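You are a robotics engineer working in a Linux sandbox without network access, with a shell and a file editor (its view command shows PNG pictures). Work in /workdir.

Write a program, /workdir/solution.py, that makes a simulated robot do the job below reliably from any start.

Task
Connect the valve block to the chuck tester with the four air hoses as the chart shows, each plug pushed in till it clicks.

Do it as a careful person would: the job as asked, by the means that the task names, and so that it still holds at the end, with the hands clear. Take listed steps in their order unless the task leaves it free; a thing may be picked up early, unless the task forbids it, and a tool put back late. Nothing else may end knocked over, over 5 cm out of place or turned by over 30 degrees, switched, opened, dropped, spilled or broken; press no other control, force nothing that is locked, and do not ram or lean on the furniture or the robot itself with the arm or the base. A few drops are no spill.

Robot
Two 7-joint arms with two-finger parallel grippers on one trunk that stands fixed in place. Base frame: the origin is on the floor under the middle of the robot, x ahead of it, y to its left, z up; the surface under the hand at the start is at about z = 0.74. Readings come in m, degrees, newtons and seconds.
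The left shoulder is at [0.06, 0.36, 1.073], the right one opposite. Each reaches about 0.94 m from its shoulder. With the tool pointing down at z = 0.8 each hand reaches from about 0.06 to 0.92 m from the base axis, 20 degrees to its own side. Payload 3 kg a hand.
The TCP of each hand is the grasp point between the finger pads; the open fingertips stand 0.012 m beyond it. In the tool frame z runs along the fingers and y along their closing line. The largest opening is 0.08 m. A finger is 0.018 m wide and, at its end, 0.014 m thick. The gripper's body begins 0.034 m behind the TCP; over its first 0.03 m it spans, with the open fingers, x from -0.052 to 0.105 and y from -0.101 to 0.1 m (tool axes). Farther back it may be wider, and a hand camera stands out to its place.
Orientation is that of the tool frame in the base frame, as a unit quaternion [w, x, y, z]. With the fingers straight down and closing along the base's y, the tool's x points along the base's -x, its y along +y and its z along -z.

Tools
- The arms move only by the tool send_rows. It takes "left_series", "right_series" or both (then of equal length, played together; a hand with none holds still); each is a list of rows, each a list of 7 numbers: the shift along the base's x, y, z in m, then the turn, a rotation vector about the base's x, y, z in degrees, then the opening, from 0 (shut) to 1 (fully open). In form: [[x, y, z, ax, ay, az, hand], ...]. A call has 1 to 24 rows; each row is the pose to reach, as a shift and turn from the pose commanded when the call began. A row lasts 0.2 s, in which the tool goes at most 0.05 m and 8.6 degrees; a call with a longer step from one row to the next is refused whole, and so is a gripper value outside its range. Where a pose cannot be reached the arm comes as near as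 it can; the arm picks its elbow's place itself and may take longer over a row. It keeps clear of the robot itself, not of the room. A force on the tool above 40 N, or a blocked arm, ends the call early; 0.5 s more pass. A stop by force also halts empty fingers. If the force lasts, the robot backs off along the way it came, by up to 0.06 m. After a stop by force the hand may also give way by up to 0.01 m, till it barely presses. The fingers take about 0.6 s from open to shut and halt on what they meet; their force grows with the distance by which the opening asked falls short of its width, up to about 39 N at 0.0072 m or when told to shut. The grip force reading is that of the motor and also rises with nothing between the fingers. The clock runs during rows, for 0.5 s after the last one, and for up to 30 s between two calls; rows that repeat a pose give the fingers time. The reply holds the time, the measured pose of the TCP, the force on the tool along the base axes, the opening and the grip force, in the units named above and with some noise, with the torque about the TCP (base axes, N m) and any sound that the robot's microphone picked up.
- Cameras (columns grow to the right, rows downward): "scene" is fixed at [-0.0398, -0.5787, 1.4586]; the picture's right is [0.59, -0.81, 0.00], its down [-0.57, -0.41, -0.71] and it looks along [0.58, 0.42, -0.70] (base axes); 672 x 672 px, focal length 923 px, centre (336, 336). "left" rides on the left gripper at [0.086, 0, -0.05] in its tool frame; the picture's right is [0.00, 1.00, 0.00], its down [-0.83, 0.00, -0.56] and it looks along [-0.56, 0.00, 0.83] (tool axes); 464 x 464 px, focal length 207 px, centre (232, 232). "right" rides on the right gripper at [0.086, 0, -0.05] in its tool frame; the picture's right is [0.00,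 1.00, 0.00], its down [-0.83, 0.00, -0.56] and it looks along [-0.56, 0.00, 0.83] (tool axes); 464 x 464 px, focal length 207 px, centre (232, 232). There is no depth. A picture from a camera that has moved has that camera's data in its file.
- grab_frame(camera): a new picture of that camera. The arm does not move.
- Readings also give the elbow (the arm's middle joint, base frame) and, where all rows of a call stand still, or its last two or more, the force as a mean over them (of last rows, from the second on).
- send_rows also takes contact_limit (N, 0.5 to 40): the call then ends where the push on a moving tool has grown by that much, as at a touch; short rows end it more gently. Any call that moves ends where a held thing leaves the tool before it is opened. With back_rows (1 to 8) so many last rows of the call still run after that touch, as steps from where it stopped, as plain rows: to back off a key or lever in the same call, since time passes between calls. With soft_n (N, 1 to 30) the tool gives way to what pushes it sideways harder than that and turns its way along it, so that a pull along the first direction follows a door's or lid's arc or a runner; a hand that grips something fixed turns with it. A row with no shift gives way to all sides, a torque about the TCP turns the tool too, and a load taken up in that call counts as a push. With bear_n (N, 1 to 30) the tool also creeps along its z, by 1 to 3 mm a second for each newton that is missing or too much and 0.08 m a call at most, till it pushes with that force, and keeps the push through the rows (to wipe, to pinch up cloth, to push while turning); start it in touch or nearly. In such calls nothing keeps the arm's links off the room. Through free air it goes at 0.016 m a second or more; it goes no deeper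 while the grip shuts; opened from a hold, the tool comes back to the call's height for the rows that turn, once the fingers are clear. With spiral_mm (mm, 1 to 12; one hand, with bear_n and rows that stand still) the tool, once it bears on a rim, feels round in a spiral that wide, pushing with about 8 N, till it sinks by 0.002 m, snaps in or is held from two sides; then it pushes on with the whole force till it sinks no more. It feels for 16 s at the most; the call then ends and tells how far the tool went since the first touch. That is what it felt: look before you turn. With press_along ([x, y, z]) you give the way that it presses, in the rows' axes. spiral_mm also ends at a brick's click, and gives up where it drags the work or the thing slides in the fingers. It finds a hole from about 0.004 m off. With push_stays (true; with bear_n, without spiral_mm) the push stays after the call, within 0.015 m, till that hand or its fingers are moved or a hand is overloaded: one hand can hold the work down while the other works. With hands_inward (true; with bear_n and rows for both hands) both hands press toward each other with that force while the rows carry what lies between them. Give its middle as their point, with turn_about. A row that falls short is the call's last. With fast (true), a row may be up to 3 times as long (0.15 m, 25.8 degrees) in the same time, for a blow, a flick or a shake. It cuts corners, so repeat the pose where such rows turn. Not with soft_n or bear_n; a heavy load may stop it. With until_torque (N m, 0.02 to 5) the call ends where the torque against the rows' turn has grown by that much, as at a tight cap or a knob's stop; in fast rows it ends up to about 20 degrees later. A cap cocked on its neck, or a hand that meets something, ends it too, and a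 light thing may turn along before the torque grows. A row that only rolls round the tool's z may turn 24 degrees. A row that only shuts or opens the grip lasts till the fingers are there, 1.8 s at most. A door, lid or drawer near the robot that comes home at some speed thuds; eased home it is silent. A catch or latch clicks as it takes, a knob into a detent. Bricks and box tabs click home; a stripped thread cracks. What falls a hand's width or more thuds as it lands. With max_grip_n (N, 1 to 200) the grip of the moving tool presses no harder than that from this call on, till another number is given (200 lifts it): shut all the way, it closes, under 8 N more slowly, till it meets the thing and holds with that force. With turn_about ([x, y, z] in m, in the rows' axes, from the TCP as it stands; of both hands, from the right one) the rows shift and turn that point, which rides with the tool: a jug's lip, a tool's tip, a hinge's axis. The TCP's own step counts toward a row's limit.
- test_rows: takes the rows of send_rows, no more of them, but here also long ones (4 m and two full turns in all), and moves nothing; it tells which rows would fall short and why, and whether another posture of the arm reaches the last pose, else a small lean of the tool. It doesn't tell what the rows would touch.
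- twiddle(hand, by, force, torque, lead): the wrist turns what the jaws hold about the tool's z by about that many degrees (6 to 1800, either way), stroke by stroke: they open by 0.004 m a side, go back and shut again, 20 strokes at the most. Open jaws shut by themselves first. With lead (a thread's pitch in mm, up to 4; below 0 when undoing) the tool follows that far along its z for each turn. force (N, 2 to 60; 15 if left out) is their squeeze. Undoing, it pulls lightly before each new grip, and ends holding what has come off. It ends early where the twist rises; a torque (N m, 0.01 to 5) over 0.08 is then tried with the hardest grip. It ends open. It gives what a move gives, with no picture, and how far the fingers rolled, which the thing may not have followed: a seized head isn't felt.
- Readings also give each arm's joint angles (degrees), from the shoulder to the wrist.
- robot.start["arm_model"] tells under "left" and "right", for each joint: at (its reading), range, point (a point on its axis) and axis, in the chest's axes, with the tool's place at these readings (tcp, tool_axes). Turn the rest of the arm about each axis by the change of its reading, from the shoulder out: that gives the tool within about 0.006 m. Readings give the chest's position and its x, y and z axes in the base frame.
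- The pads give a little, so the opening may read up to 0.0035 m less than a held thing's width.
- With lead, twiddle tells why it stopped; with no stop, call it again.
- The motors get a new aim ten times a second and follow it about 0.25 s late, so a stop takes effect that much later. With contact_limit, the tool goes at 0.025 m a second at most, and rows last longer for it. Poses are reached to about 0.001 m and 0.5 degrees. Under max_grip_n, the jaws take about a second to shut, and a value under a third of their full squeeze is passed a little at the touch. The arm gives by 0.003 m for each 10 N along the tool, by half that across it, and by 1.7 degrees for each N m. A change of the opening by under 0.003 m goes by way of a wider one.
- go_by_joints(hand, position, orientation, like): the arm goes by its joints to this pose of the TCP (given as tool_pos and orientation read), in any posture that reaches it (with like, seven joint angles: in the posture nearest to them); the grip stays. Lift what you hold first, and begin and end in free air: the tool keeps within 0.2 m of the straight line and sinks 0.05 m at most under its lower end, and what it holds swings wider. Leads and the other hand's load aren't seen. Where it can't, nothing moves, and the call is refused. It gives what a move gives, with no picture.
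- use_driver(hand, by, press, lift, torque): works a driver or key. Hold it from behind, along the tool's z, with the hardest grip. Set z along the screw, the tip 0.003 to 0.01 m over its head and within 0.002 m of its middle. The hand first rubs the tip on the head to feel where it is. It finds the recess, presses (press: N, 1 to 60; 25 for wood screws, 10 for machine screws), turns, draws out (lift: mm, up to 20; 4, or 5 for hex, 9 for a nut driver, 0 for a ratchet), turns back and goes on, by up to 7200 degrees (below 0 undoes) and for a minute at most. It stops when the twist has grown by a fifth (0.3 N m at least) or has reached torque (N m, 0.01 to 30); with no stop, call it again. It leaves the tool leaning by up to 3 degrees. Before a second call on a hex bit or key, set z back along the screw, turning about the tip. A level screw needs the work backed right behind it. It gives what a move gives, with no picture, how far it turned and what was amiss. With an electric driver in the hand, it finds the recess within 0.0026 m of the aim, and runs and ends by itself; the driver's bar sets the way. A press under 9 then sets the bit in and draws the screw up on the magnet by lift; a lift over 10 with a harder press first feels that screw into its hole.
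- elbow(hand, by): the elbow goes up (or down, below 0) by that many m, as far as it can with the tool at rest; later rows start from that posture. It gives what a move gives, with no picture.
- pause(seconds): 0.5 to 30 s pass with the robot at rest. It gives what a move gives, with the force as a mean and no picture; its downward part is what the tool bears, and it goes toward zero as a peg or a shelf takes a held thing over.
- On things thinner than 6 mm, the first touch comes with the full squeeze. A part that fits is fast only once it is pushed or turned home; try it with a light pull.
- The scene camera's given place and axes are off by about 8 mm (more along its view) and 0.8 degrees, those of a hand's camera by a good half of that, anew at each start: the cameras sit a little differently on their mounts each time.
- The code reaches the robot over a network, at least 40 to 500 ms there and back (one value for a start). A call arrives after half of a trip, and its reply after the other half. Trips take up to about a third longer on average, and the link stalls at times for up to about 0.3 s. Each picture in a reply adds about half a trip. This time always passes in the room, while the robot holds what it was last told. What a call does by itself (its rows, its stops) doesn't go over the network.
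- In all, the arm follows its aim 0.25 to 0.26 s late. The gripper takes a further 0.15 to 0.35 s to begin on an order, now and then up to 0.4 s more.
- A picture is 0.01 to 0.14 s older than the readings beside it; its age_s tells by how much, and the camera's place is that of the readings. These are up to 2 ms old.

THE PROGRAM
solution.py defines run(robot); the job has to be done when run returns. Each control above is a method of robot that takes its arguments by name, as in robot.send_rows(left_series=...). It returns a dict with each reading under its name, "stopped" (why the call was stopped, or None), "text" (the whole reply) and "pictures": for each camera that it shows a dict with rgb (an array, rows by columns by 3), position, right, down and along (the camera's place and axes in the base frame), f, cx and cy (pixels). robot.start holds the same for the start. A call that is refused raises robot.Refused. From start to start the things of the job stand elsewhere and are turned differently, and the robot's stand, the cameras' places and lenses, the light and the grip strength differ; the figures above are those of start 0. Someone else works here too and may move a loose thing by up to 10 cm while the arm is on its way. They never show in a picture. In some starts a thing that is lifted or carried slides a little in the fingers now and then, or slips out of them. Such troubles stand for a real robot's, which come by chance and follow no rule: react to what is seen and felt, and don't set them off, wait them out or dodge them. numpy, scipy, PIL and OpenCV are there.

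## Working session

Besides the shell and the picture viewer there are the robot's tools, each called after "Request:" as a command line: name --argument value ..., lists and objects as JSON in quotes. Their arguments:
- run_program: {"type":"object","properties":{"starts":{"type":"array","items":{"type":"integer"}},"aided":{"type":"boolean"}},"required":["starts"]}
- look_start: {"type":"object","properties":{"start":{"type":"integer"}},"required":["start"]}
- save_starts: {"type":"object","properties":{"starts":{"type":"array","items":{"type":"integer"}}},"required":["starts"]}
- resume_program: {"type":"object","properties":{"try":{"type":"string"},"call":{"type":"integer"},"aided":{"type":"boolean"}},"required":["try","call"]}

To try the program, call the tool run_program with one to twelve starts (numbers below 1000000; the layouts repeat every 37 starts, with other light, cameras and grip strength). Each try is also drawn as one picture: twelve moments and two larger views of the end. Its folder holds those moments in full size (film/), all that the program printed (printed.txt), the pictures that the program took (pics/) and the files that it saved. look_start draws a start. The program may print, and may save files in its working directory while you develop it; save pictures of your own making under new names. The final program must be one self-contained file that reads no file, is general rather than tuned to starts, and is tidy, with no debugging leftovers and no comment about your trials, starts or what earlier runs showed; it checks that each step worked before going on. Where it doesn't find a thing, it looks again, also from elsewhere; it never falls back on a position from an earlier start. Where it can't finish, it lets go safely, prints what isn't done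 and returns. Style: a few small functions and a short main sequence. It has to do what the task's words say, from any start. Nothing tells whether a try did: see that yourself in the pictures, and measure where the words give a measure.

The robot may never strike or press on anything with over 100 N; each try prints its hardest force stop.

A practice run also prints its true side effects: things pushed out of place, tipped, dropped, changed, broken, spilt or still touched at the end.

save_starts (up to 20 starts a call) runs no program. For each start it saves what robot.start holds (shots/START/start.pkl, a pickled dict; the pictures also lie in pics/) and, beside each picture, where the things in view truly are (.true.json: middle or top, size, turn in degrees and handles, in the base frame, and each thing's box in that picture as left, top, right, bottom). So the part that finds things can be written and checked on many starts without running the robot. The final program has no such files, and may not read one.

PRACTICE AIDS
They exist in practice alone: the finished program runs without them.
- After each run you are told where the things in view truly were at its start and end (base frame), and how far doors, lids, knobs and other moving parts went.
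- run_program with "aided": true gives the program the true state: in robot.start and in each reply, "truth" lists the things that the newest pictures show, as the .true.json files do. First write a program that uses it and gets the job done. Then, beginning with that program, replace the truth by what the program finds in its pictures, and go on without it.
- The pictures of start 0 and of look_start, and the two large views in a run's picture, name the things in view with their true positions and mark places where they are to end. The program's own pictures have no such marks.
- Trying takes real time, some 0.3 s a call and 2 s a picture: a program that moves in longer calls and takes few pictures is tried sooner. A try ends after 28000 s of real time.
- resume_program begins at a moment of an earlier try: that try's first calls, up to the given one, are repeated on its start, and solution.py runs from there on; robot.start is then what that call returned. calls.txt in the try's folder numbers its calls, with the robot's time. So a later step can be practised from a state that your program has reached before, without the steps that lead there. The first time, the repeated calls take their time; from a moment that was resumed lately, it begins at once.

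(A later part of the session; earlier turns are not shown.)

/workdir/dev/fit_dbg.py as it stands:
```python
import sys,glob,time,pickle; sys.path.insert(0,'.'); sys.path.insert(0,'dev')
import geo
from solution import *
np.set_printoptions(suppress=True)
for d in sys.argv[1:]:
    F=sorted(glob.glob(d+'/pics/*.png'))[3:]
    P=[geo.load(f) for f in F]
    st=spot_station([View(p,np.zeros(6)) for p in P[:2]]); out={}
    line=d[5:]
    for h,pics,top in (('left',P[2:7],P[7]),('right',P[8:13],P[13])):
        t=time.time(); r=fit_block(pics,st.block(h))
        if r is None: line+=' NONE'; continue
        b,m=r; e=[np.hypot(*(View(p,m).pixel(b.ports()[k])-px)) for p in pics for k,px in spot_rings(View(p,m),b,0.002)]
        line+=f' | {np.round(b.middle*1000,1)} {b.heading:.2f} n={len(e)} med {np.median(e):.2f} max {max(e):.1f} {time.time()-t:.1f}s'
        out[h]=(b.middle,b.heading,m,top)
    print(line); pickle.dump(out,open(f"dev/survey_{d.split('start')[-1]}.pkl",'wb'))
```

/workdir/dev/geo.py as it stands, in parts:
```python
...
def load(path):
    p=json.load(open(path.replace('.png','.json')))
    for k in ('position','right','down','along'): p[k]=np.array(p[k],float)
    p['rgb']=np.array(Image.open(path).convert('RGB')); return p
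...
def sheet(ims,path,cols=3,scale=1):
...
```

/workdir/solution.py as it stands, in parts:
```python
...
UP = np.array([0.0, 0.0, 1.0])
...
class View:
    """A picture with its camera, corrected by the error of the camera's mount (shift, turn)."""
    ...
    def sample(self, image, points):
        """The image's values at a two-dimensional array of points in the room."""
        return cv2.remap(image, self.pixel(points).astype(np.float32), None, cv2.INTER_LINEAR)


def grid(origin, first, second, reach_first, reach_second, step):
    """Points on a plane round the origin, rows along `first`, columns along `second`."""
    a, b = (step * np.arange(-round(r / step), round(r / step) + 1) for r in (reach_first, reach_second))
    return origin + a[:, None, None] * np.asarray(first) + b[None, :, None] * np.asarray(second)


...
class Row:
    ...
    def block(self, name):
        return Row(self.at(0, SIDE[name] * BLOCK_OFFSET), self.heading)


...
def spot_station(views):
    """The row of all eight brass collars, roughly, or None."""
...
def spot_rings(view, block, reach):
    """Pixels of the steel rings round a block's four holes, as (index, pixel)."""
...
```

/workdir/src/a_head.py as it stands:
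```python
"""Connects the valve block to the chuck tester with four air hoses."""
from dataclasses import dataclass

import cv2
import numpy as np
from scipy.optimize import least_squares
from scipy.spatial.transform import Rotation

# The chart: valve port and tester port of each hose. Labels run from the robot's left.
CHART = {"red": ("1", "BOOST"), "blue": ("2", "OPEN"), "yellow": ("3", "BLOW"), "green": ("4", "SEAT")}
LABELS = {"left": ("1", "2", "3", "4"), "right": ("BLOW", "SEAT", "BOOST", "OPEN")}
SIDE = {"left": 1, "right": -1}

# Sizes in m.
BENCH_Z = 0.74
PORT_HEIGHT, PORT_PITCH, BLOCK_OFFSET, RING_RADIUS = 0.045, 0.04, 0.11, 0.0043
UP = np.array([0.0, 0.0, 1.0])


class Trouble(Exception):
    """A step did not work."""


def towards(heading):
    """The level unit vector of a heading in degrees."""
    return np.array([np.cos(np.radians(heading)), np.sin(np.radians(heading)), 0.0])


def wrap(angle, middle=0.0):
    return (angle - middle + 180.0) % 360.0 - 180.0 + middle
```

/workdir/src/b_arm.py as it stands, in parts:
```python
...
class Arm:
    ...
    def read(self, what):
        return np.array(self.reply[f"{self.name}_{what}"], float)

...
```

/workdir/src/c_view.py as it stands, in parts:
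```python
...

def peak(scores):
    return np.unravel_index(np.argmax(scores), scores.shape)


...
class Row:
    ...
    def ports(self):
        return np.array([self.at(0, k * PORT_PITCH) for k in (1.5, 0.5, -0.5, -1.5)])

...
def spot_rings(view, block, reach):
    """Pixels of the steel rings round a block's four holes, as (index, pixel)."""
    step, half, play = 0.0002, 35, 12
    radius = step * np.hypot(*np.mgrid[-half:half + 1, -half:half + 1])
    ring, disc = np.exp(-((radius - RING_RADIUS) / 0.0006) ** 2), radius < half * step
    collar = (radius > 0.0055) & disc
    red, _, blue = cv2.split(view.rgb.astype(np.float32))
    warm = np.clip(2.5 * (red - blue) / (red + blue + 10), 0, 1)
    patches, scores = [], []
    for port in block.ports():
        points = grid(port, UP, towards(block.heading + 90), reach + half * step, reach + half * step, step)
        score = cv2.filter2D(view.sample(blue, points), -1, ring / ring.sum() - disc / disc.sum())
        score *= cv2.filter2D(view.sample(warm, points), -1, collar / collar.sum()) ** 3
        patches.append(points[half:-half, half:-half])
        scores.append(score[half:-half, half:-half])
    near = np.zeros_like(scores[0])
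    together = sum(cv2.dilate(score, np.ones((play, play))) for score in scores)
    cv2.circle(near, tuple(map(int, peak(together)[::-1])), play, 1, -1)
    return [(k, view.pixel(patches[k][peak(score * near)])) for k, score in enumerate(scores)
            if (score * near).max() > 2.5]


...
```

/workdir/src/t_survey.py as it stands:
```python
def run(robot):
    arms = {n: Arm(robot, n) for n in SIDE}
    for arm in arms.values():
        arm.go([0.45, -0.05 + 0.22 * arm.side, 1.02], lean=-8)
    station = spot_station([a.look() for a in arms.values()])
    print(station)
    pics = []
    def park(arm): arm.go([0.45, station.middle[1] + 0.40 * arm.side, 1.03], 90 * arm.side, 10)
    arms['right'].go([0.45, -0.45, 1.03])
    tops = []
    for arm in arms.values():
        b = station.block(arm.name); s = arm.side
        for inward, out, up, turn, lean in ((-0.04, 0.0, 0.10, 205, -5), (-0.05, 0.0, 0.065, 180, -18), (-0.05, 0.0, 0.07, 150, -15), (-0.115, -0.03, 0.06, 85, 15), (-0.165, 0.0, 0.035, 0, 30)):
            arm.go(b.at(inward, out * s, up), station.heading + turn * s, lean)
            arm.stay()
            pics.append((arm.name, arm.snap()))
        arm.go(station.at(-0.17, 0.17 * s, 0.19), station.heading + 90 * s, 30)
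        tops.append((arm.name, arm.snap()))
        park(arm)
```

Request:
run_program --starts '[0,1,2,3,4,5,6,7,8,9,10,11]' --aided true

```text
start 0: the program ran to its end; ended at 56 s after 41 calls; force stops 0; side effects: none; picture: runs/007_start0/film.png
truly, at the start (base frame, m): red air hose middle [0.536, -0.126, 0.744]; red hose plug middle [0.54, 0.12, 0.748], turned -168.0 degrees; red hose plug middle [0.532, -0.371, 0.748], turned -164.0 degrees; blue air hose middle [0.313, -0.094, 0.744]; blue hose plug middle [0.326, -0.339, 0.748], turned -167.0 degrees; yellow air hose middle [0.478, -0.021, 0.744]; yellow hose plug middle [0.508, 0.222, 0.748], turned -168.0 degrees; yellow hose plug middle [0.447, -0.265, 0.748], turned -169.0 degrees; green air hose middle [0.421, -0.14, 0.744]; green hose plug middle [0.401, 0.105, 0.748], turned -163.0 degrees; green hose plug middle [0.441, -0.384, 0.748], turned -162.0 degrees; hose chart middle [0.792, -0.141, 0.873], turned -96.0 degrees; brass height sleeve middle [0.49, -0.56, 0.794], turned -90.0 degrees
truly, at the end (base frame, m): red air hose middle [0.536, -0.126, 0.744]; red hose plug middle [0.54, 0.12, 0.748], turned -168.0 degrees; red hose plug middle [0.532, -0.371, 0.748], turned -164.0 degrees; blue air hose middle [0.313, -0.094, 0.744]; blue hose plug middle [0.298, 0.151, 0.748], turned -164.0 degrees; blue hose plug middle [0.326, -0.339, 0.748], turned -167.0 degrees; yellow air hose middle [0.478, -0.021, 0.744]; yellow hose plug middle [0.508, 0.222, 0.748], turned -168.0 degrees; yellow hose plug middle [0.447, -0.265, 0.748], turned -169.0 degrees; green air hose middle [0.421, -0.14, 0.744]; green hose plug middle [0.401, 0.105, 0.748], turned -163.0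 degrees; green hose plug middle [0.441, -0.384, 0.748], turned -162.0 degrees; brass height sleeve middle [0.49, -0.56, 0.794], turned -90.0 degrees; round anvil middle [0.37, -0.56, 0.757], turned -90.0 degrees; anvil holder middle [0.37, -0.56, 0.747], turned -90.0 degrees; granite gauge stand middle [0.48, -0.72, 0.831], turned -90.0 degrees
Row(middle=array([ 0.576, -0.058,  0.785]), heading=0)

start 1: the program ran to its end; ended at 56 s after 41 calls; force stops 0; side effects: none; picture: runs/007_start1/film.png
truly, at the start (base frame, m): red air hose middle [0.542, 0.041, 0.744]; red hose plug middle [0.52, 0.286, 0.748], turned -162.0 degrees; red hose plug middle [0.564, -0.203, 0.748], turned -158.0 degrees; blue air hose middle [0.326, -0.037, 0.744]; blue hose plug middle [0.297, 0.207, 0.748], turned -160.0 degrees; blue hose plug middle [0.355, -0.28, 0.748], turned -163.0 degrees; yellow air hose middle [0.485, 0.017, 0.744]; yellow hose plug middle [0.451, 0.26, 0.748], turned -153.0 degrees; yellow hose plug middle [0.518, -0.227, 0.748], turned -154.0 degrees; green air hose middle [0.378, 0.094, 0.744]; green hose plug middle [0.354, 0.339, 0.748], turned -162.0 degrees; green hose plug middle [0.401, -0.15, 0.748], turned -162.0 degrees; hose chart middle [0.812, 0.025, 0.873], turned -86.0 degrees
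truly, at the end (base frame, m): red air hose middle [0.542, 0.041, 0.744]; red hose plug middle [0.52, 0.286, 0.748], turned -162.0 degrees; red hose plug middle [0.564, -0.203, 0.748], turned -158.0 degrees; blue air hose middle [0.326, -0.037, 0.744]; blue hose plug middle [0.297, 0.207, 0.748], turned -160.0 degrees; blue hose plug middle [0.355, -0.28, 0.748], turned -163.0 degrees; yellow air hose middle [0.485, 0.017, 0.744]; yellow hose plug middle [0.451, 0.26, 0.748], turned -153.0 degrees; yellow hose plug middle [0.518, -0.227, 0.748], turned -154.0 degrees; green air hose middle [0.378, 0.094, 0.744]; green hose plug middle [0.354, 0.339, 0.748], turned -162.0 degrees; green hose plug middle [0.401, -0.15, 0.748], turned -162.0 degrees; brass height sleeve middle [0.49, -0.46, 0.794], turned -90.0 degrees; round anvil middle [0.37, -0.46, 0.757], turned -90.0 degrees; anvil holder middle [0.37, -0.46, 0.747], turned -90.0 degrees; granite gauge stand middle [0.48, -0.62, 0.831], turned -90.0 degrees
Row(middle=array([0.576, 0.036, 0.785]), heading=0)

start 2: the program ran to its end; ended at 58 s after 41 calls; force stops 0; side effects: none; picture: runs/007_start2/film.png
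truly, at the start (base frame, m): red air hose middle [0.472, -0.095, 0.745]; red hose plug middle [0.415, 0.144, 0.748], turned -174.0 degrees; red hose plug middle [0.537, -0.331, 0.748], turned -2.0 degrees; blue air hose middle [0.317, -0.096, 0.744]; blue hose plug middle [0.304, 0.15, 0.748], turned -164.0 degrees; blue hose plug middle [0.33, -0.341, 0.748], turned -167.0 degrees; yellow air hose middle [0.491, -0.115, 0.744]; yellow hose plug middle [0.52, 0.127, 0.748], turned -169.0 degrees; yellow hose plug middle [0.455, -0.356, 0.748], turned 176.0 degrees; green air hose middle [0.343, -0.013, 0.744]; green hose plug middle [0.345, 0.233, 0.748], turned -169.0 degrees; green hose plug middle [0.34, -0.258, 0.748], turned -168.0 degrees; hose chart middle [0.794, -0.123, 0.873], turned -88.0 degrees; brass height sleeve middle [0.49, -0.56, 0.794], turned -90.0 degrees; anvil holder middle [0.37, -0.56, 0.747], turned -90.0 degrees
truly, at the end (base frame, m): red air hose middle [0.472, -0.095, 0.745]; red hose plug middle [0.415, 0.144, 0.748], turned -174.0 degrees; red hose plug middle [0.537, -0.331, 0.748], turned -2.0 degrees; blue air hose middle [0.317, -0.096, 0.744]; blue hose plug middle [0.304, 0.15, 0.748], turned -164.0 degrees; blue hose plug middle [0.33, -0.341, 0.748], turned -167.0 degrees; yellow air hose middle [0.491, -0.115, 0.744]; yellow hose plug middle [0.52, 0.127, 0.748], turned -169.0 degrees; yellow hose plug middle [0.455, -0.356, 0.748], turned 176.0 degrees; green air hose middle [0.343, -0.013, 0.744]; green hose plug middle [0.345, 0.233, 0.748], turned -169.0 degrees; green hose plug middle [0.34, -0.258, 0.748], turned -168.0 degrees; brass height sleeve middle [0.49, -0.56, 0.794], turned -90.0 degrees; round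 anvil middle [0.37, -0.56, 0.757], turned -90.0 degrees; anvil holder middle [0.37, -0.56, 0.747], turned -90.0 degrees; granite gauge stand middle [0.48, -0.72, 0.831], turned -90.0 degrees
Row(middle=array([ 0.576, -0.058,  0.785]), heading=0)

start 3: the program ran to its end; ended at 48 s after 41 calls; force stops 0; side effects: none; picture: runs/007_start3/film.png
truly, at the start (base frame, m): red air hose middle [0.426, -0.01, 0.744]; red hose plug middle [0.415, 0.236, 0.748], turned -167.0 degrees; red hose plug middle [0.436, -0.255, 0.748], turned -168.0 degrees; blue air hose middle [0.352, -0.136, 0.744]; blue hose plug middle [0.336, 0.109, 0.748], turned 170.0 degrees; blue hose plug middle [0.372, -0.381, 0.748], turned 176.0 degrees; yellow air hose middle [0.553, -0.12, 0.744]; yellow hose plug middle [0.52, 0.123, 0.748], turned -153.0 degrees; yellow hose plug middle [0.586, -0.364, 0.748], turned -154.0 degrees; green air hose middle [0.382, -0.049, 0.744]; green hose plug middle [0.372, 0.196, 0.748], turned -173.0 degrees; green hose plug middle [0.426, -0.288, 0.748], turned -162.0 degrees; brass height sleeve middle [0.49, -0.56, 0.794], turned -90.0 degrees; hose chart middle [0.803, -0.06, 0.873], turned -91.0 degrees
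truly, at the end (base frame, m): red air hose middle [0.426, -0.01, 0.744]; red hose plug middle [0.415, 0.236, 0.748], turned -167.0 degrees; red hose plug middle [0.436, -0.255, 0.748], turned -168.0 degrees; blue air hose middle [0.352, -0.136, 0.744]; blue hose plug middle [0.336, 0.109, 0.748], turned 170.0 degrees; blue hose plug middle [0.372, -0.381, 0.748], turned 176.0 degrees; yellow air hose middle [0.553, -0.12, 0.744]; yellow hose plug middle [0.52, 0.123, 0.748], turned -153.0 degrees; yellow hose plug middle [0.586, -0.364, 0.748], turned -154.0 degrees; green air hose middle [0.382, -0.049, 0.744]; green hose plug middle [0.372, 0.196, 0.748], turned -173.0 degrees; green hose plug middle [0.426, -0.288, 0.748], turned -162.0 degrees; brass height sleeve middle [0.49, -0.56, 0.794], turned -90.0 degrees; round anvil middle [0.37, -0.56, 0.757], turned -90.0 degrees; anvil holder middle [0.37, -0.56, 0.747], turned -90.0 degrees; granite gauge stand middle [0.48, -0.72, 0.831], turned -90.0 degrees
Row(middle=array([ 0.576, -0.064,  0.785]), heading=0)

start 4: the program ran to its end; ended at 59 s after 41 calls; force stops 0; side effects: none; picture: runs/007_start4/film.png
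truly, at the start (base frame, m): red air hose middle [0.573, -0.091, 0.745]; red hose plug middle [0.545, 0.153, 0.754], turned 20.0 degrees; red hose plug middle [0.598, -0.335, 0.748], turned -177.0 degrees; blue air hose middle [0.4, -0.124, 0.744]; blue hose plug middle [0.396, 0.122, 0.748], turned -165.0 degrees; blue hose plug middle [0.404, -0.369, 0.748], turned -158.0 degrees; yellow air hose middle [0.544, 0.051, 0.744]; yellow hose plug middle [0.535, 0.296, 0.748], turned -159.0 degrees; yellow hose plug middle [0.552, -0.194, 0.748], turned -155.0 degrees; green air hose middle [0.414, 0.028, 0.744]; green hose plug middle [0.392, 0.273, 0.748], turned -169.0 degrees; green hose plug middle [0.434, -0.216, 0.748], turned -160.0 degrees; hose chart middle [0.851, -0.025, 0.873], turned -91.0 degrees; brass height sleeve middle [0.54, -0.51, 0.794], turned -90.0 degrees
truly, at the end (base frame, m): red air hose middle [0.573, -0.091, 0.745]; red hose plug middle [0.545, 0.153, 0.754], turned 20.0 degrees; red hose plug middle [0.598, -0.335, 0.748], turned -177.0 degrees; blue air hose middle [0.4, -0.124, 0.744]; blue hose plug middle [0.396, 0.122, 0.748], turned -165.0 degrees; blue hose plug middle [0.404, -0.369, 0.748], turned -158.0 degrees; yellow air hose middle [0.544, 0.051, 0.744]; yellow hose plug middle [0.535, 0.296, 0.748], turned -159.0 degrees; yellow hose plug middle [0.552, -0.194, 0.748], turned -155.0 degrees; green air hose middle [0.414, 0.028, 0.744]; green hose plug middle [0.392, 0.273, 0.748], turned -169.0 degrees; green hose plug middle [0.434, -0.216, 0.748], turned -160.0 degrees; brass height sleeve middle [0.54, -0.51, 0.794], turned -90.0 degrees; round anvil middle [0.42, -0.51, 0.757], turned -90.0 degrees; anvil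 holder middle [0.42, -0.51, 0.747], turned -90.0 degrees; granite gauge stand middle [0.53, -0.67, 0.831], turned -90.0 degrees
Row(middle=array([ 0.624, -0.008,  0.785]), heading=0)

start 5: the program ran to its end; ended at 49 s after 41 calls; force stops 0; side effects: none; picture: runs/007_start5/film.png
truly, at the start (base frame, m): red air hose middle [0.517, -0.207, 0.745]; red hose plug middle [0.603, 0.016, 0.748], turned -128.0 degrees; red hose plug middle [0.512, -0.448, 0.748], turned 161.0 degrees; blue air hose middle [0.384, -0.15, 0.745]; blue hose plug middle [0.419, 0.091, 0.748], turned -110.0 degrees; blue hose plug middle [0.383, -0.396, 0.748], turned 86.0 degrees; yellow air hose middle [0.577, -0.186, 0.744]; yellow hose plug middle [0.522, 0.053, 0.748], turned -138.0 degrees; yellow hose plug middle [0.632, -0.425, 0.748], turned -144.0 degrees; green air hose middle [0.396, -0.082, 0.744]; green hose plug middle [0.359, 0.16, 0.748], turned -169.0 degrees; green hose plug middle [0.432, -0.325, 0.748], turned -170.0 degrees; brass height sleeve middle [0.54, -0.61, 0.794], turned -90.0 degrees; round anvil middle [0.42, -0.61, 0.757], turned -90.0 degrees; anvil holder middle [0.42, -0.61, 0.747], turned -90.0 degrees
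truly, at the end (base frame, m): red air hose middle [0.517, -0.207, 0.745]; red hose plug middle [0.603, 0.016, 0.748], turned -128.0 degrees; red hose plug middle [0.512, -0.448, 0.748], turned 161.0 degrees; blue air hose middle [0.384, -0.15, 0.745]; blue hose plug middle [0.419, 0.091, 0.748], turned -110.0 degrees; blue hose plug middle [0.383, -0.396, 0.748], turned 86.0 degrees; yellow air hose middle [0.577, -0.186, 0.744]; yellow hose plug middle [0.522, 0.053, 0.748], turned -138.0 degrees; yellow hose plug middle [0.632, -0.425, 0.748], turned -144.0 degrees; green air hose middle [0.396, -0.082, 0.744]; green hose plug middle [0.359, 0.16, 0.748], turned -169.0 degrees; green hose plug middle [0.432, -0.325, 0.748], turned -170.0 degrees; brass height sleeve middle [0.54, -0.61, 0.794], turned -90.0 degrees; round anvil middle [0.42, -0.61, 0.757], turned -90.0 degrees; anvil holder middle [0.42, -0.61, 0.747], turned -90.0 degrees; granite gauge stand middle [0.53, -0.77, 0.831], turned -90.0 degrees
Row(middle=array([ 0.63015253, -0.11042158,  0.785     ]), heading=-2)

start 6: the program ran to its end; ended at 55 s after 41 calls; force stops 0; side effects: none; picture: runs/007_start6/film.png
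truly, at the start (base frame, m): red air hose middle [0.542, -0.059, 0.744]; red hose plug middle [0.595, 0.18, 0.748], turned 159.0 degrees; red hose plug middle [0.526, -0.303, 0.748], turned 174.0 degrees; blue air hose middle [0.325, -0.195, 0.744]; blue hose plug middle [0.276, 0.046, 0.748], turned -167.0 degrees; blue hose plug middle [0.373, -0.436, 0.748], turned -180.0 degrees; yellow air hose middle [0.499, -0.179, 0.744]; yellow hose plug middle [0.517, 0.066, 0.748], turned -165.0 degrees; yellow hose plug middle [0.481, -0.424, 0.748], turned -165.0 degrees; green air hose middle [0.335, -0.085, 0.744]; green hose plug middle [0.308, 0.159, 0.748], turned -174.0 degrees; green hose plug middle [0.377, -0.326, 0.748], turned -161.0 degrees; brass height sleeve middle [0.49, -0.61, 0.794], turned -90.0 degrees; hose chart middle [0.806, -0.125, 0.873], turned -89.0 degrees
truly, at the end (base frame, m): red air hose middle [0.542, -0.059, 0.744]; red hose plug middle [0.595, 0.18, 0.748], turned 159.0 degrees; red hose plug middle [0.526, -0.303, 0.748], turned 174.0 degrees; blue air hose middle [0.325, -0.195, 0.744]; blue hose plug middle [0.276, 0.046, 0.748], turned -167.0 degrees; blue hose plug middle [0.373, -0.436, 0.748], turned -180.0 degrees; yellow air hose middle [0.499, -0.179, 0.744]; yellow hose plug middle [0.517, 0.066, 0.748], turned -165.0 degrees; yellow hose plug middle [0.481, -0.424, 0.748], turned -165.0 degrees; green air hose middle [0.335, -0.085, 0.744]; green hose plug middle [0.308, 0.159, 0.748], turned -174.0 degrees; green hose plug middle [0.377, -0.326, 0.748], turned -161.0 degrees; brass height sleeve middle [0.49, -0.61, 0.794], turned -90.0 degrees; round anvil middle [0.37, -0.61, 0.757], turned -90.0 degrees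; anvil holder middle [0.37, -0.61, 0.747], turned -90.0 degrees; granite gauge stand middle [0.48, -0.77, 0.831], turned -90.0 degrees
Row(middle=array([ 0.576, -0.114,  0.785]), heading=0)

start 7: the program ran to its end; ended at 52 s after 41 calls; force stops 0; side effects: none; picture: runs/007_start7/film.png
truly, at the start (base frame, m): red air hose middle [0.533, -0.082, 0.747]; red hose plug middle [0.612, 0.149, 0.748], turned -179.0 degrees; red hose plug middle [0.471, -0.317, 0.748], turned 11.0 degrees; blue air hose middle [0.337, -0.06, 0.744]; blue hose plug middle [0.347, 0.185, 0.748], turned -169.0 degrees; yellow air hose middle [0.574, -0.089, 0.744]; yellow hose plug middle [0.52, 0.15, 0.748], turned -157.0 degrees; yellow hose plug middle [0.602, -0.332, 0.748], turned -156.0 degrees; green air hose middle [0.498, 0.003, 0.747]; green hose plug middle [0.454, 0.242, 0.748], turned 16.0 degrees; green hose plug middle [0.467, -0.235, 0.748], turned 161.0 degrees; hose chart middle [0.848, -0.102, 0.873], turned -88.0 degrees; brass height sleeve middle [0.54, -0.56, 0.794], turned -90.0 degrees
truly, at the end (base frame, m): red air hose middle [0.533, -0.082, 0.747]; red hose plug middle [0.612, 0.149, 0.748], turned -179.0 degrees; red hose plug middle [0.471, -0.317, 0.748], turned 11.0 degrees; blue air hose middle [0.337, -0.06, 0.744]; blue hose plug middle [0.347, 0.185, 0.748], turned -169.0 degrees; blue hose plug middle [0.326, -0.306, 0.748], turned -173.0 degrees; yellow air hose middle [0.574, -0.089, 0.744]; yellow hose plug middle [0.52, 0.15, 0.748], turned -157.0 degrees; yellow hose plug middle [0.602, -0.332, 0.748], turned -156.0 degrees; green air hose middle [0.498, 0.003, 0.747]; green hose plug middle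 [0.454, 0.242, 0.748], turned 16.0 degrees; green hose plug middle [0.467, -0.235, 0.748], turned 161.0 degrees; brass height sleeve middle [0.54, -0.56, 0.794], turned -90.0 degrees; round anvil middle [0.42, -0.56, 0.757], turned -90.0 degrees; anvil holder middle [0.42, -0.56, 0.747], turned -90.0 degrees; granite gauge stand middle [0.53, -0.72, 0.831], turned -90.0 degrees
Row(middle=array([ 0.62 , -0.06 ,  0.785]), heading=0)

start 8: the program ran to its end; ended at 68 s after 41 calls; force stops 0; side effects: none; picture: runs/007_start8/film.png
truly, at the start (base frame, m): red air hose middle [0.425, -0.126, 0.744]; red hose plug middle [0.426, 0.119, 0.748], turned -167.0 degrees; red hose plug middle [0.423, -0.372, 0.748], turned -164.0 degrees; blue air hose middle [0.305, -0.006, 0.744]; blue hose plug middle [0.316, 0.239, 0.748], turned -170.0 degrees; blue hose plug middle [0.294, -0.251, 0.748], turned -173.0 degrees; yellow air hose middle [0.549, -0.153, 0.744]; yellow hose plug middle [0.5, 0.087, 0.748], turned -149.0 degrees; yellow hose plug middle [0.598, -0.394, 0.748], turned -150.0 degrees; green air hose middle [0.372, -0.124, 0.744]; green hose plug middle [0.374, 0.122, 0.748], turned -168.0 degrees; green hose plug middle [0.368, -0.369, 0.748], turned -168.0 degrees; hose chart middle [0.758, -0.128, 0.873], turned -97.0 degrees
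truly, at the end (base frame, m): red air hose middle [0.425, -0.126, 0.744]; red hose plug middle [0.426, 0.119, 0.748], turned -167.0 degrees; red hose plug middle [0.423, -0.372, 0.748], turned -164.0 degrees; blue air hose middle [0.305, -0.006, 0.744]; blue hose plug middle [0.316, 0.239, 0.748], turned -170.0 degrees; blue hose plug middle [0.294, -0.251, 0.748], turned -173.0 degrees; yellow air hose middle [0.549, -0.153, 0.744]; yellow hose plug middle [0.5, 0.087, 0.748], turned -149.0 degrees; yellow hose plug middle [0.598, -0.394, 0.748], turned -150.0 degrees; green air hose middle [0.372, -0.124, 0.744]; green hose plug middle [0.374, 0.122, 0.748], turned -168.0 degrees; green hose plug middle [0.368, -0.369, 0.748], turned -168.0 degrees; brass height sleeve middle [0.49, -0.56, 0.794], turned -90.0 degrees; round anvil middle [0.37, -0.56, 0.757], turned -90.0 degrees; anvil holder middle [0.37, -0.56, 0.747], turned -90.0 degrees; granite gauge stand middle [0.48, -0.72, 0.831], turned -90.0 degrees
Row(middle=array([ 0.574, -0.06 ,  0.785]), heading=0)

start 9: the program ran to its end; ended at 49 s after 41 calls; force stops 0; side effects: none; picture: runs/007_start9/film.png
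truly, at the start (base frame, m): red air hose middle [0.471, -0.074, 0.744]; red hose plug middle [0.416, 0.165, 0.748], turned -166.0 degrees; red hose plug middle [0.524, -0.314, 0.748], turned -174.0 degrees; blue air hose middle [0.3, 0.052, 0.744]; blue hose plug middle [0.286, 0.297, 0.748], turned -164.0 degrees; blue hose plug middle [0.314, -0.193, 0.748], turned -167.0 degrees; yellow air hose middle [0.477, 0.008, 0.744]; yellow hose plug middle [0.435, 0.25, 0.748], turned -165.0 degrees; yellow hose plug middle [0.525, -0.232, 0.748], turned -167.0 degrees; green air hose middle [0.373, 0.044, 0.744]; green hose plug middle [0.37, 0.29, 0.748], turned -167.0 degrees; green hose plug middle [0.376, -0.201, 0.748], turned -166.0 degrees; hose chart middle [0.802, -0.075, 0.873], turned -96.0 degrees; brass height sleeve middle [0.49, -0.51, 0.794], turned -90.0 degrees
truly, at the end (base frame, m): red air hose middle [0.471, -0.074, 0.744]; red hose plug middle [0.416, 0.165, 0.748], turned -166.0 degrees; red hose plug middle [0.524, -0.314, 0.748], turned -174.0 degrees; blue air hose middle [0.3, 0.052, 0.744]; blue hose plug middle [0.286, 0.297, 0.748], turned -164.0 degrees; blue hose plug middle [0.314, -0.193, 0.748], turned -167.0 degrees; yellow air hose middle [0.477, 0.008, 0.744]; yellow hose plug middle [0.435, 0.25, 0.748], turned -165.0 degrees; yellow hose plug middle [0.525, -0.232, 0.748], turned -167.0 degrees; green air hose middle [0.373, 0.044, 0.744]; green hose plug middle [0.37, 0.29, 0.748], turned -167.0 degrees; green hose plug middle [0.376, -0.201, 0.748], turned -166.0 degrees; brass height sleeve middle [0.49, -0.51, 0.794], turned -90.0 degrees; round anvil middle [0.37, -0.51, 0.757], turned -90.0 degrees; anvil holder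 middle [0.37, -0.51, 0.747], turned -90.0 degrees; granite gauge stand middle [0.48, -0.67, 0.831], turned -90.0 degrees
Row(middle=array([ 0.57 , -0.016,  0.785]), heading=0)

start 10: the program ran to its end; ended at 52 s after 41 calls; force stops 0; side effects: none; picture: runs/007_start10/film.png
truly, at the start (base frame, m): red air hose middle [0.651, 0.018, 0.744]; red hose plug middle [0.658, 0.263, 0.748], turned -168.0 degrees; red hose plug middle [0.643, -0.227, 0.748], turned -165.0 degrees; blue air hose middle [0.451, -0.091, 0.744]; blue hose plug middle [0.414, 0.152, 0.748], turned -157.0 degrees; blue hose plug middle [0.487, -0.334, 0.748], turned -161.0 degrees; yellow air hose middle [0.546, -0.064, 0.745]; yellow hose plug middle [0.559, 0.181, 0.748], turned 151.0 degrees; yellow hose plug middle [0.51, -0.307, 0.749], turned -105.0 degrees; green air hose middle [0.487, -0.098, 0.744]; green hose plug middle [0.488, 0.142, 0.748], turned 158.0 degrees; green hose plug middle [0.582, -0.311, 0.748], turned -161.0 degrees; brass height sleeve middle [0.59, -0.51, 0.794], turned -90.0 degrees; hose chart middle [0.887, -0.099, 0.873], turned -92.0 degrees
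truly, at the end (base frame, m): red air hose middle [0.651, 0.018, 0.744]; red hose plug middle [0.658, 0.263, 0.748], turned -168.0 degrees; red hose plug middle [0.643, -0.227, 0.748], turned -165.0 degrees; blue air hose middle [0.451, -0.091, 0.744]; blue hose plug middle [0.414, 0.152, 0.748], turned -157.0 degrees; blue hose plug middle [0.487, -0.334, 0.748], turned -161.0 degrees; yellow air hose middle [0.546, -0.064, 0.745]; yellow hose plug middle [0.559, 0.181, 0.748], turned 151.0 degrees; yellow hose plug middle [0.51, -0.307, 0.749], turned -105.0 degrees; green air hose middle [0.487, -0.098, 0.744]; green hose plug middle [0.488, 0.142, 0.748], turned 158.0 degrees; green hose plug middle [0.582, -0.311, 0.748], turned -161.0 degrees; round anvil middle [0.47, -0.51, 0.757], turned -90.0 degrees; brass height sleeve middle [0.59, -0.51, 0.794], turned -90.0 degrees; anvil holder middle [0.47, -0.51, 0.747], turned -90.0 degrees; granite gauge stand middle [0.58, -0.67, 0.831], turned -90.0 degrees
Row(middle=array([ 0.676, -0.012,  0.785]), heading=0)

start 11: the program ran to its end; ended at 54 s after 41 calls; force stops 0; side effects: none; picture: runs/007_start11/film.png
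truly, at the start (base frame, m): red air hose middle [0.462, -0.076, 0.746]; red hose plug middle [0.397, 0.15, 0.749], turned -57.0 degrees; red hose plug middle [0.457, -0.319, 0.748], turned -121.0 degrees; blue air hose middle [0.306, 0.057, 0.744]; blue hose plug middle [0.332, 0.301, 0.748], turned -173.0 degrees; blue hose plug middle [0.281, -0.187, 0.748], turned -176.0 degrees; yellow air hose middle [0.495, 0.087, 0.746]; yellow hose plug middle [0.506, 0.33, 0.748], turned -20.0 degrees; yellow hose plug middle [0.533, -0.149, 0.749], turned -69.0 degrees; green air hose middle [0.454, 0.016, 0.744]; green hose plug middle [0.485, 0.259, 0.748], turned 169.0 degrees; green hose plug middle [0.409, -0.225, 0.748], turned 167.0 degrees; hose chart middle [0.773, 0.026, 0.873], turned -99.0 degrees
truly, at the end (base frame, m): red air hose middle [0.462, -0.076, 0.746]; red hose plug middle [0.397, 0.15, 0.749], turned -57.0 degrees; red hose plug middle [0.457, -0.319, 0.748], turned -121.0 degrees; blue air hose middle [0.306, 0.057, 0.744]; blue hose plug middle [0.332, 0.301, 0.748], turned -173.0 degrees; blue hose plug middle [0.281, -0.187, 0.748], turned -176.0 degrees; yellow air hose middle [0.495, 0.087, 0.746]; yellow hose plug middle [0.506, 0.33, 0.748], turned -20.0 degrees; yellow hose plug middle [0.533, -0.149, 0.749], turned -69.0 degrees; green air hose middle [0.454, 0.016, 0.744]; green hose plug middle [0.485, 0.259, 0.748], turned 169.0 degrees; green hose plug middle [0.409, -0.225, 0.748], turned 167.0 degrees; brass height sleeve middle [0.49, -0.46, 0.794], turned -90.0 degrees; round anvil middle [0.37, -0.46, 0.757], turned -90.0 degrees; anvil holder middle [0.37, -0.46, 0.747], turned -90.0 degrees; granite gauge stand middle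 [0.48, -0.62, 0.831], turned -90.0 degrees
Row(middle=array([0.574, 0.032, 0.785]), heading=0)
```

```bash
cd /workdir; python3 dev/fit_dbg.py runs/007_start*
```

```text
007_start0 | [569.2  51.1 784. ] 0.20 n=20 med 0.22 max 0.5 1.5s | [ 569.4 -169.8  785.2] -0.15 n=20 med 0.15 max 0.3 1.4s
007_start1 NONE | [569.8 -69.7 784.8] -0.05 n=20 med 0.00 max 0.3 1.3s
007_start10 NONE | [ 669.4 -119.5  785.3] 0.04 n=20 med 0.00 max 0.2 1.2s
007_start11 | [569.4 149.5 784. ] 0.05 n=18 med 0.18 max 0.5 1.3s | [569.4 -69.9 785.7] -0.05 n=20 med 0.17 max 0.4 1.3s
007_start2 | [570.2  49.  784.1] -0.13 n=20 med 0.00 max 0.4 1.3s NONE
007_start3 NONE | [ 569.1 -169.6  785.3] 0.32 n=20 med 0.00 max 0.3 1.3s
007_start4 NONE | [ 620.  -119.8  785.1] 0.11 n=20 med 0.18 max 0.4 1.3s
007_start5 NONE | [ 619.9 -219.7  785.2] 0.21 n=20 med 0.00 max 0.4 1.2s
007_start6 NONE | [ 569.8 -220.4  785.3] 0.02 n=20 med 0.00 max 0.3 1.5s
007_start7 | [620.3  49.4 783.9] -0.19 n=18 med 0.15 max 0.4 1.3s | [ 619.9 -170.2  785.4] -0.19 n=20 med 0.19 max 0.3 1.2s
007_start8 NONE | [ 569.8 -169.9  785.6] 0.09 n=20 med 0.00 max 0.3 1.2s
007_start9 NONE | [ 569.4 -120.2  785.5] 0.17 n=20 med 0.00 max 0.4 1.3s
```

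```bash
cd /workdir; python3 - <<'E'
import sys,glob; sys.path.insert(0,'dev')
import geo
from solution import *
ims=[]
for s,h in ((3,'left'),(9,'left'),(2,'right')):
    P=[geo.load(f) for f in sorted(glob.glob(f'runs/007_start{s}/pics/*.png'))[3:]]
    st=spot_station([View(p,np.zeros(6)) for p in P[:2]]); b=st.block(h)
    for p in (P[2:7] if h=='left' else P[8:13]):
        v=View(p,np.zeros(6)); im=p['rgb'].copy()
        for k,px in spot_rings(v,b,0.018): cv2.circle(im,tuple(np.round(px).astype(int)),1,(255,0,255),-1)
        ims.append(v.sample(im,grid(b.middle,-UP,[0,-1,0],0.025,0.09,0.0004)))
geo.sheet([ims[5*j+i] for i in range(5) for j in range(3)],'v/a.png',3)
E
```

```text
(no output)
```

View /workdir/v/a.png

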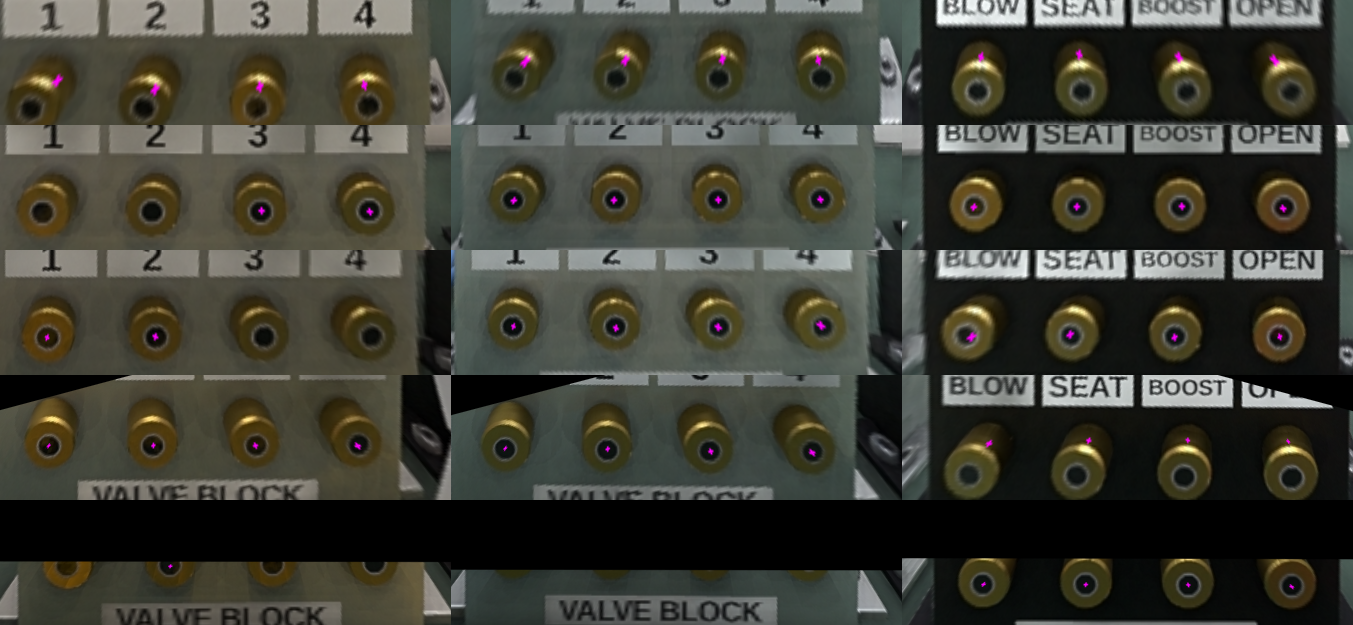

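```bash
cd /workdir; python3 - <<'E'
s=open('src/c_view.py').read()
a=s.index('    step, half, play');b=s.index('    near = np.zeros_like')
s=s[:a]+'''    step, half, play = 0.0002, 35, 12
    a, b = step * np.mgrid[-half:half + 1, -half:half + 1]
    radius = np.hypot(a, b)
    ring, hole = np.exp(-((radius - RING_RADIUS) / 0.0006) ** 2), radius < 0.0033
    collar = (radius > 0.0055) & (radius < 0.007)
    quarters = [a > abs(b), -a > abs(b), b > abs(a), -b > abs(a)]
    red, _, blue = cv2.split(view.rgb.astype(np.float32))
    warm = np.clip(2.5 * (red - blue) / (red + blue + 10), 0, 1)
    patches, scores = [], []
    for port in block.ports():
        points = grid(port, UP, towards(block.heading + 90), reach + half * step, reach + half * step, step)
        patch = view.sample(blue, points)
        steel = [mean_over(patch, ring * q) - mean_over(patch, (hole | collar) * q) for q in quarters]
        score = np.prod(np.maximum(steel, 0), axis=0) ** 0.25 * mean_over(view.sample(warm, points), collar) ** 2
        patches.append(points[half:-half, half:-half])
        scores.append(score[half:-half, half:-half])
'''+s[b:]
s=s.replace('''def peak(scores)''','''def mean_over(image, weights):
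    return cv2.filter2D(image, -1, weights / weights.sum())


def peak(scores)''')
open('src/c_view.py','w').write(s)
s=open('src/t_survey.py').read()
s=s.replace("(-0.165, 0.0, 0.035, 0, 30)","(-0.15, 0.0, 0.06, 0, 30)").replace("    print(station)\n","")
open('src/t_survey.py','w').write(s)
E
cat src/a_head.py src/b_arm.py src/c_view.py src/t_survey.py > solution.py; python3 dev/fit_dbg.py runs/007_start*
```

```text
007_start0 | [569.3  51.3 783.9] 0.29 n=20 med 0.35 max 0.6 3.2s | [ 569.5 -169.9  785. ] -0.23 n=20 med 0.00 max 0.3 3.5s
007_start1 | [570.4 150.3 784.2] -0.21 n=20 med 0.00 max 0.6 2.9s | [569.8 -69.7 784.9] -0.04 n=20 med 0.00 max 0.4 2.9s
007_start10 | [669.1 100.7 783.8] -0.31 n=20 med 0.23 max 0.5 3.3s | [ 669.4 -119.5  785.2] 0.04 n=20 med 0.00 max 0.3 3.1s
007_start11 NONE | [569.5 -70.  785.5] -0.24 n=20 med 0.07 max 0.4 3.3s
007_start2 | [570.1  48.9 784.1] -0.07 n=20 med 0.07 max 0.4 3.4s | [ 569.8 -170.2  785.2] -0.18 n=20 med 0.00 max 0.3 3.3s
007_start3 NONE | [ 569.1 -169.5  785.4] 0.34 n=20 med 0.00 max 0.3 3.3s
007_start4 NONE | [ 620.  -119.6  784.7] 0.41 n=18 med 0.25 max 0.8 3.3s
007_start5 NONE | [ 619.9 -219.8  785.2] 0.21 n=20 med 0.09 max 0.4 3.3s
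007_start6 | [569.2  -1.  784.3] 0.07 n=20 med 0.00 max 0.4 3.3s | [ 569.8 -220.5  785.4] -0.05 n=20 med 0.00 max 0.3 3.1s
007_start7 | [620.3  49.2 783.3] -0.39 n=16 med 0.19 max 0.3 3.1s | [ 619.9 -170.2  785.3] -0.15 n=20 med 0.08 max 0.4 3.0s
007_start8 | [570.1  49.8 784.3] 0.29 n=20 med 0.07 max 0.4 3.1s | [ 569.7 -169.9  785.6] 0.13 n=20 med 0.00 max 0.3 3.1s
007_start9 | [568.4  99.6 784.8] 0.34 n=16 med 0.17 max 0.4 3.4s | [ 569.4 -120.2  785.4] 0.16 n=20 med 0.00 max 0.2 3.1s
```

```bash
cd /workdir && ls . src dev runs && cat src/a_head.py src/b_arm.py
```

```text
.:
dev
pics
runs
shots
solution.py
src
start0
v

dev:
ba0.py
ba_left.pkl
ba_right.pkl
base.py
fit_dbg.py
fit_dbg2.py
geo.py
survey_0.pkl
survey_1.pkl
survey_10.pkl
survey_11.pkl
survey_2.pkl
survey_3.pkl
survey_4.pkl
survey_5.pkl
survey_6.pkl
survey_7.pkl
survey_8.pkl
survey_9.pkl

runs:
003_start0
004_start0
005_start0
006_start0
006_start1
007_start0
007_start1
007_start10
007_start11
007_start2
007_start3
007_start4
007_start5
007_start6
007_start7
007_start8
007_start9

src:
a_head.py
b_arm.py
c_view.py
t_survey.py
"""Connects the valve block to the chuck tester with four air hoses."""
from dataclasses import dataclass

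import cv2
import numpy as np
from scipy.optimize import least_squares
from scipy.spatial.transform import Rotation

# The chart: valve port and tester port of each hose. Labels run from the robot's left.
CHART = {"red": ("1", "BOOST"), "blue": ("2", "OPEN"), "yellow": ("3", "BLOW"), "green": ("4", "SEAT")}
LABELS = {"left": ("1", "2", "3", "4"), "right": ("BLOW", "SEAT", "BOOST", "OPEN")}
SIDE = {"left": 1, "right": -1}

# Sizes in m.
BENCH_Z = 0.74
PORT_HEIGHT, PORT_PITCH, BLOCK_OFFSET, RING_RADIUS = 0.045, 0.04, 0.11, 0.0043
UP = np.array([0.0, 0.0, 1.0])


class Trouble(Exception):
    """A step did not work."""


def towards(heading):
    """The level unit vector of a heading in degrees."""
    return np.array([np.cos(np.radians(heading)), np.sin(np.radians(heading)), 0.0])


def wrap(angle, middle=0.0):
    return (angle - middle + 180.0) % 360.0 - 180.0 + middle


# ---------------------------------------------------------------- arms

def attitude(heading, lean):
    """The tool's rotation: the camera on the heading's side, the fingers pointing `lean` that way."""
    return Rotation.from_euler("ZYX", [heading, -lean, 180.0], degrees=True)


class Arm:
    """One arm with its camera. Keeps the commanded pose, from which rows are counted."""

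    def __init__(self, robot, name):
        self.robot, self.name, self.side = robot, name, SIDE[name]
        self.reply = robot.start
        self.opening = self.read("width")
        self.mount = np.zeros(6)
        self.heading = 180.0 * self.side
        self.resync()

    def read(self, what):
        return np.array(self.reply[f"{self.name}_{what}"], float)

    @property
    def pos(self):
        return self.read("tool_pos")

    @property
    def rot(self):
        return Rotation.from_quat(np.roll(self.read("orientation"), -1))

    def resync(self):
        """Takes the measured pose as the commanded one."""
        self.aim, self.aim_rot = self.pos, self.rot
        heading, pitch, _ = self.rot.as_euler("ZYX", degrees=True)
        self.heading, self.lean = wrap(heading, self.heading), -pitch

    def send(self, poses, **options):
        """Plays (position, rotation) pairs as rows; tells whether they all ran."""
        rows = [[*(pos - self.aim), *(rot * self.aim_rot.inv()).as_rotvec(degrees=True),
                 min(self.opening / 0.08, 1.0)] for pos, rot in poses]
        self.reply = self.robot.send_rows(**{f"{self.name}_series": np.array(rows).tolist()}, **options)
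        self.aim, self.aim_rot = poses[-1]
        return not self.reply["stopped"]

    def move(self, pos, heading=None, lean=None, step=0.04, **options):
        """Goes straight to a pose; tells whether it got there."""
        start = np.r_[self.aim, self.heading, self.lean]
        end = np.r_[pos, self.heading if heading is None else heading, self.lean if lean is None else lean]
        way = end - start
        count = int(max(np.linalg.norm(way[:3]) / step, np.linalg.norm(way[3:]) / 7.5)) + 1
        points = np.linspace(start, end, count + 1)[1:]
        for part in np.array_split(points, (count + 19) // 20):
            ran = self.send([(p[:3], attitude(*p[3:])) for p in part], **options)
            self.heading, self.lean = part[-1, 3:]
            turn_left = np.degrees((self.rot * self.aim_rot.inv()).magnitude())
            if not ran or np.linalg.norm(self.pos - self.aim) > 0.012 or turn_left > 4.0:
                self.resync()
                return False
        return True

    def go(self, pos, heading=None, lean=None, step=0.04):
        """A move through free air, which has to arrive."""
        if not self.move(pos, heading, lean, step):
            raise Trouble(f"the {self.name} hand did not reach {np.round(pos, 3)}")

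    def stay(self, rows=1, **options):
        return self.send([(self.aim, self.aim_rot)] * rows, **options)

    def snap(self):
        return self.robot.grab_frame(camera=self.name)["pictures"][self.name]

    def look(self):
        return View(self.snap(), self.mount)
```

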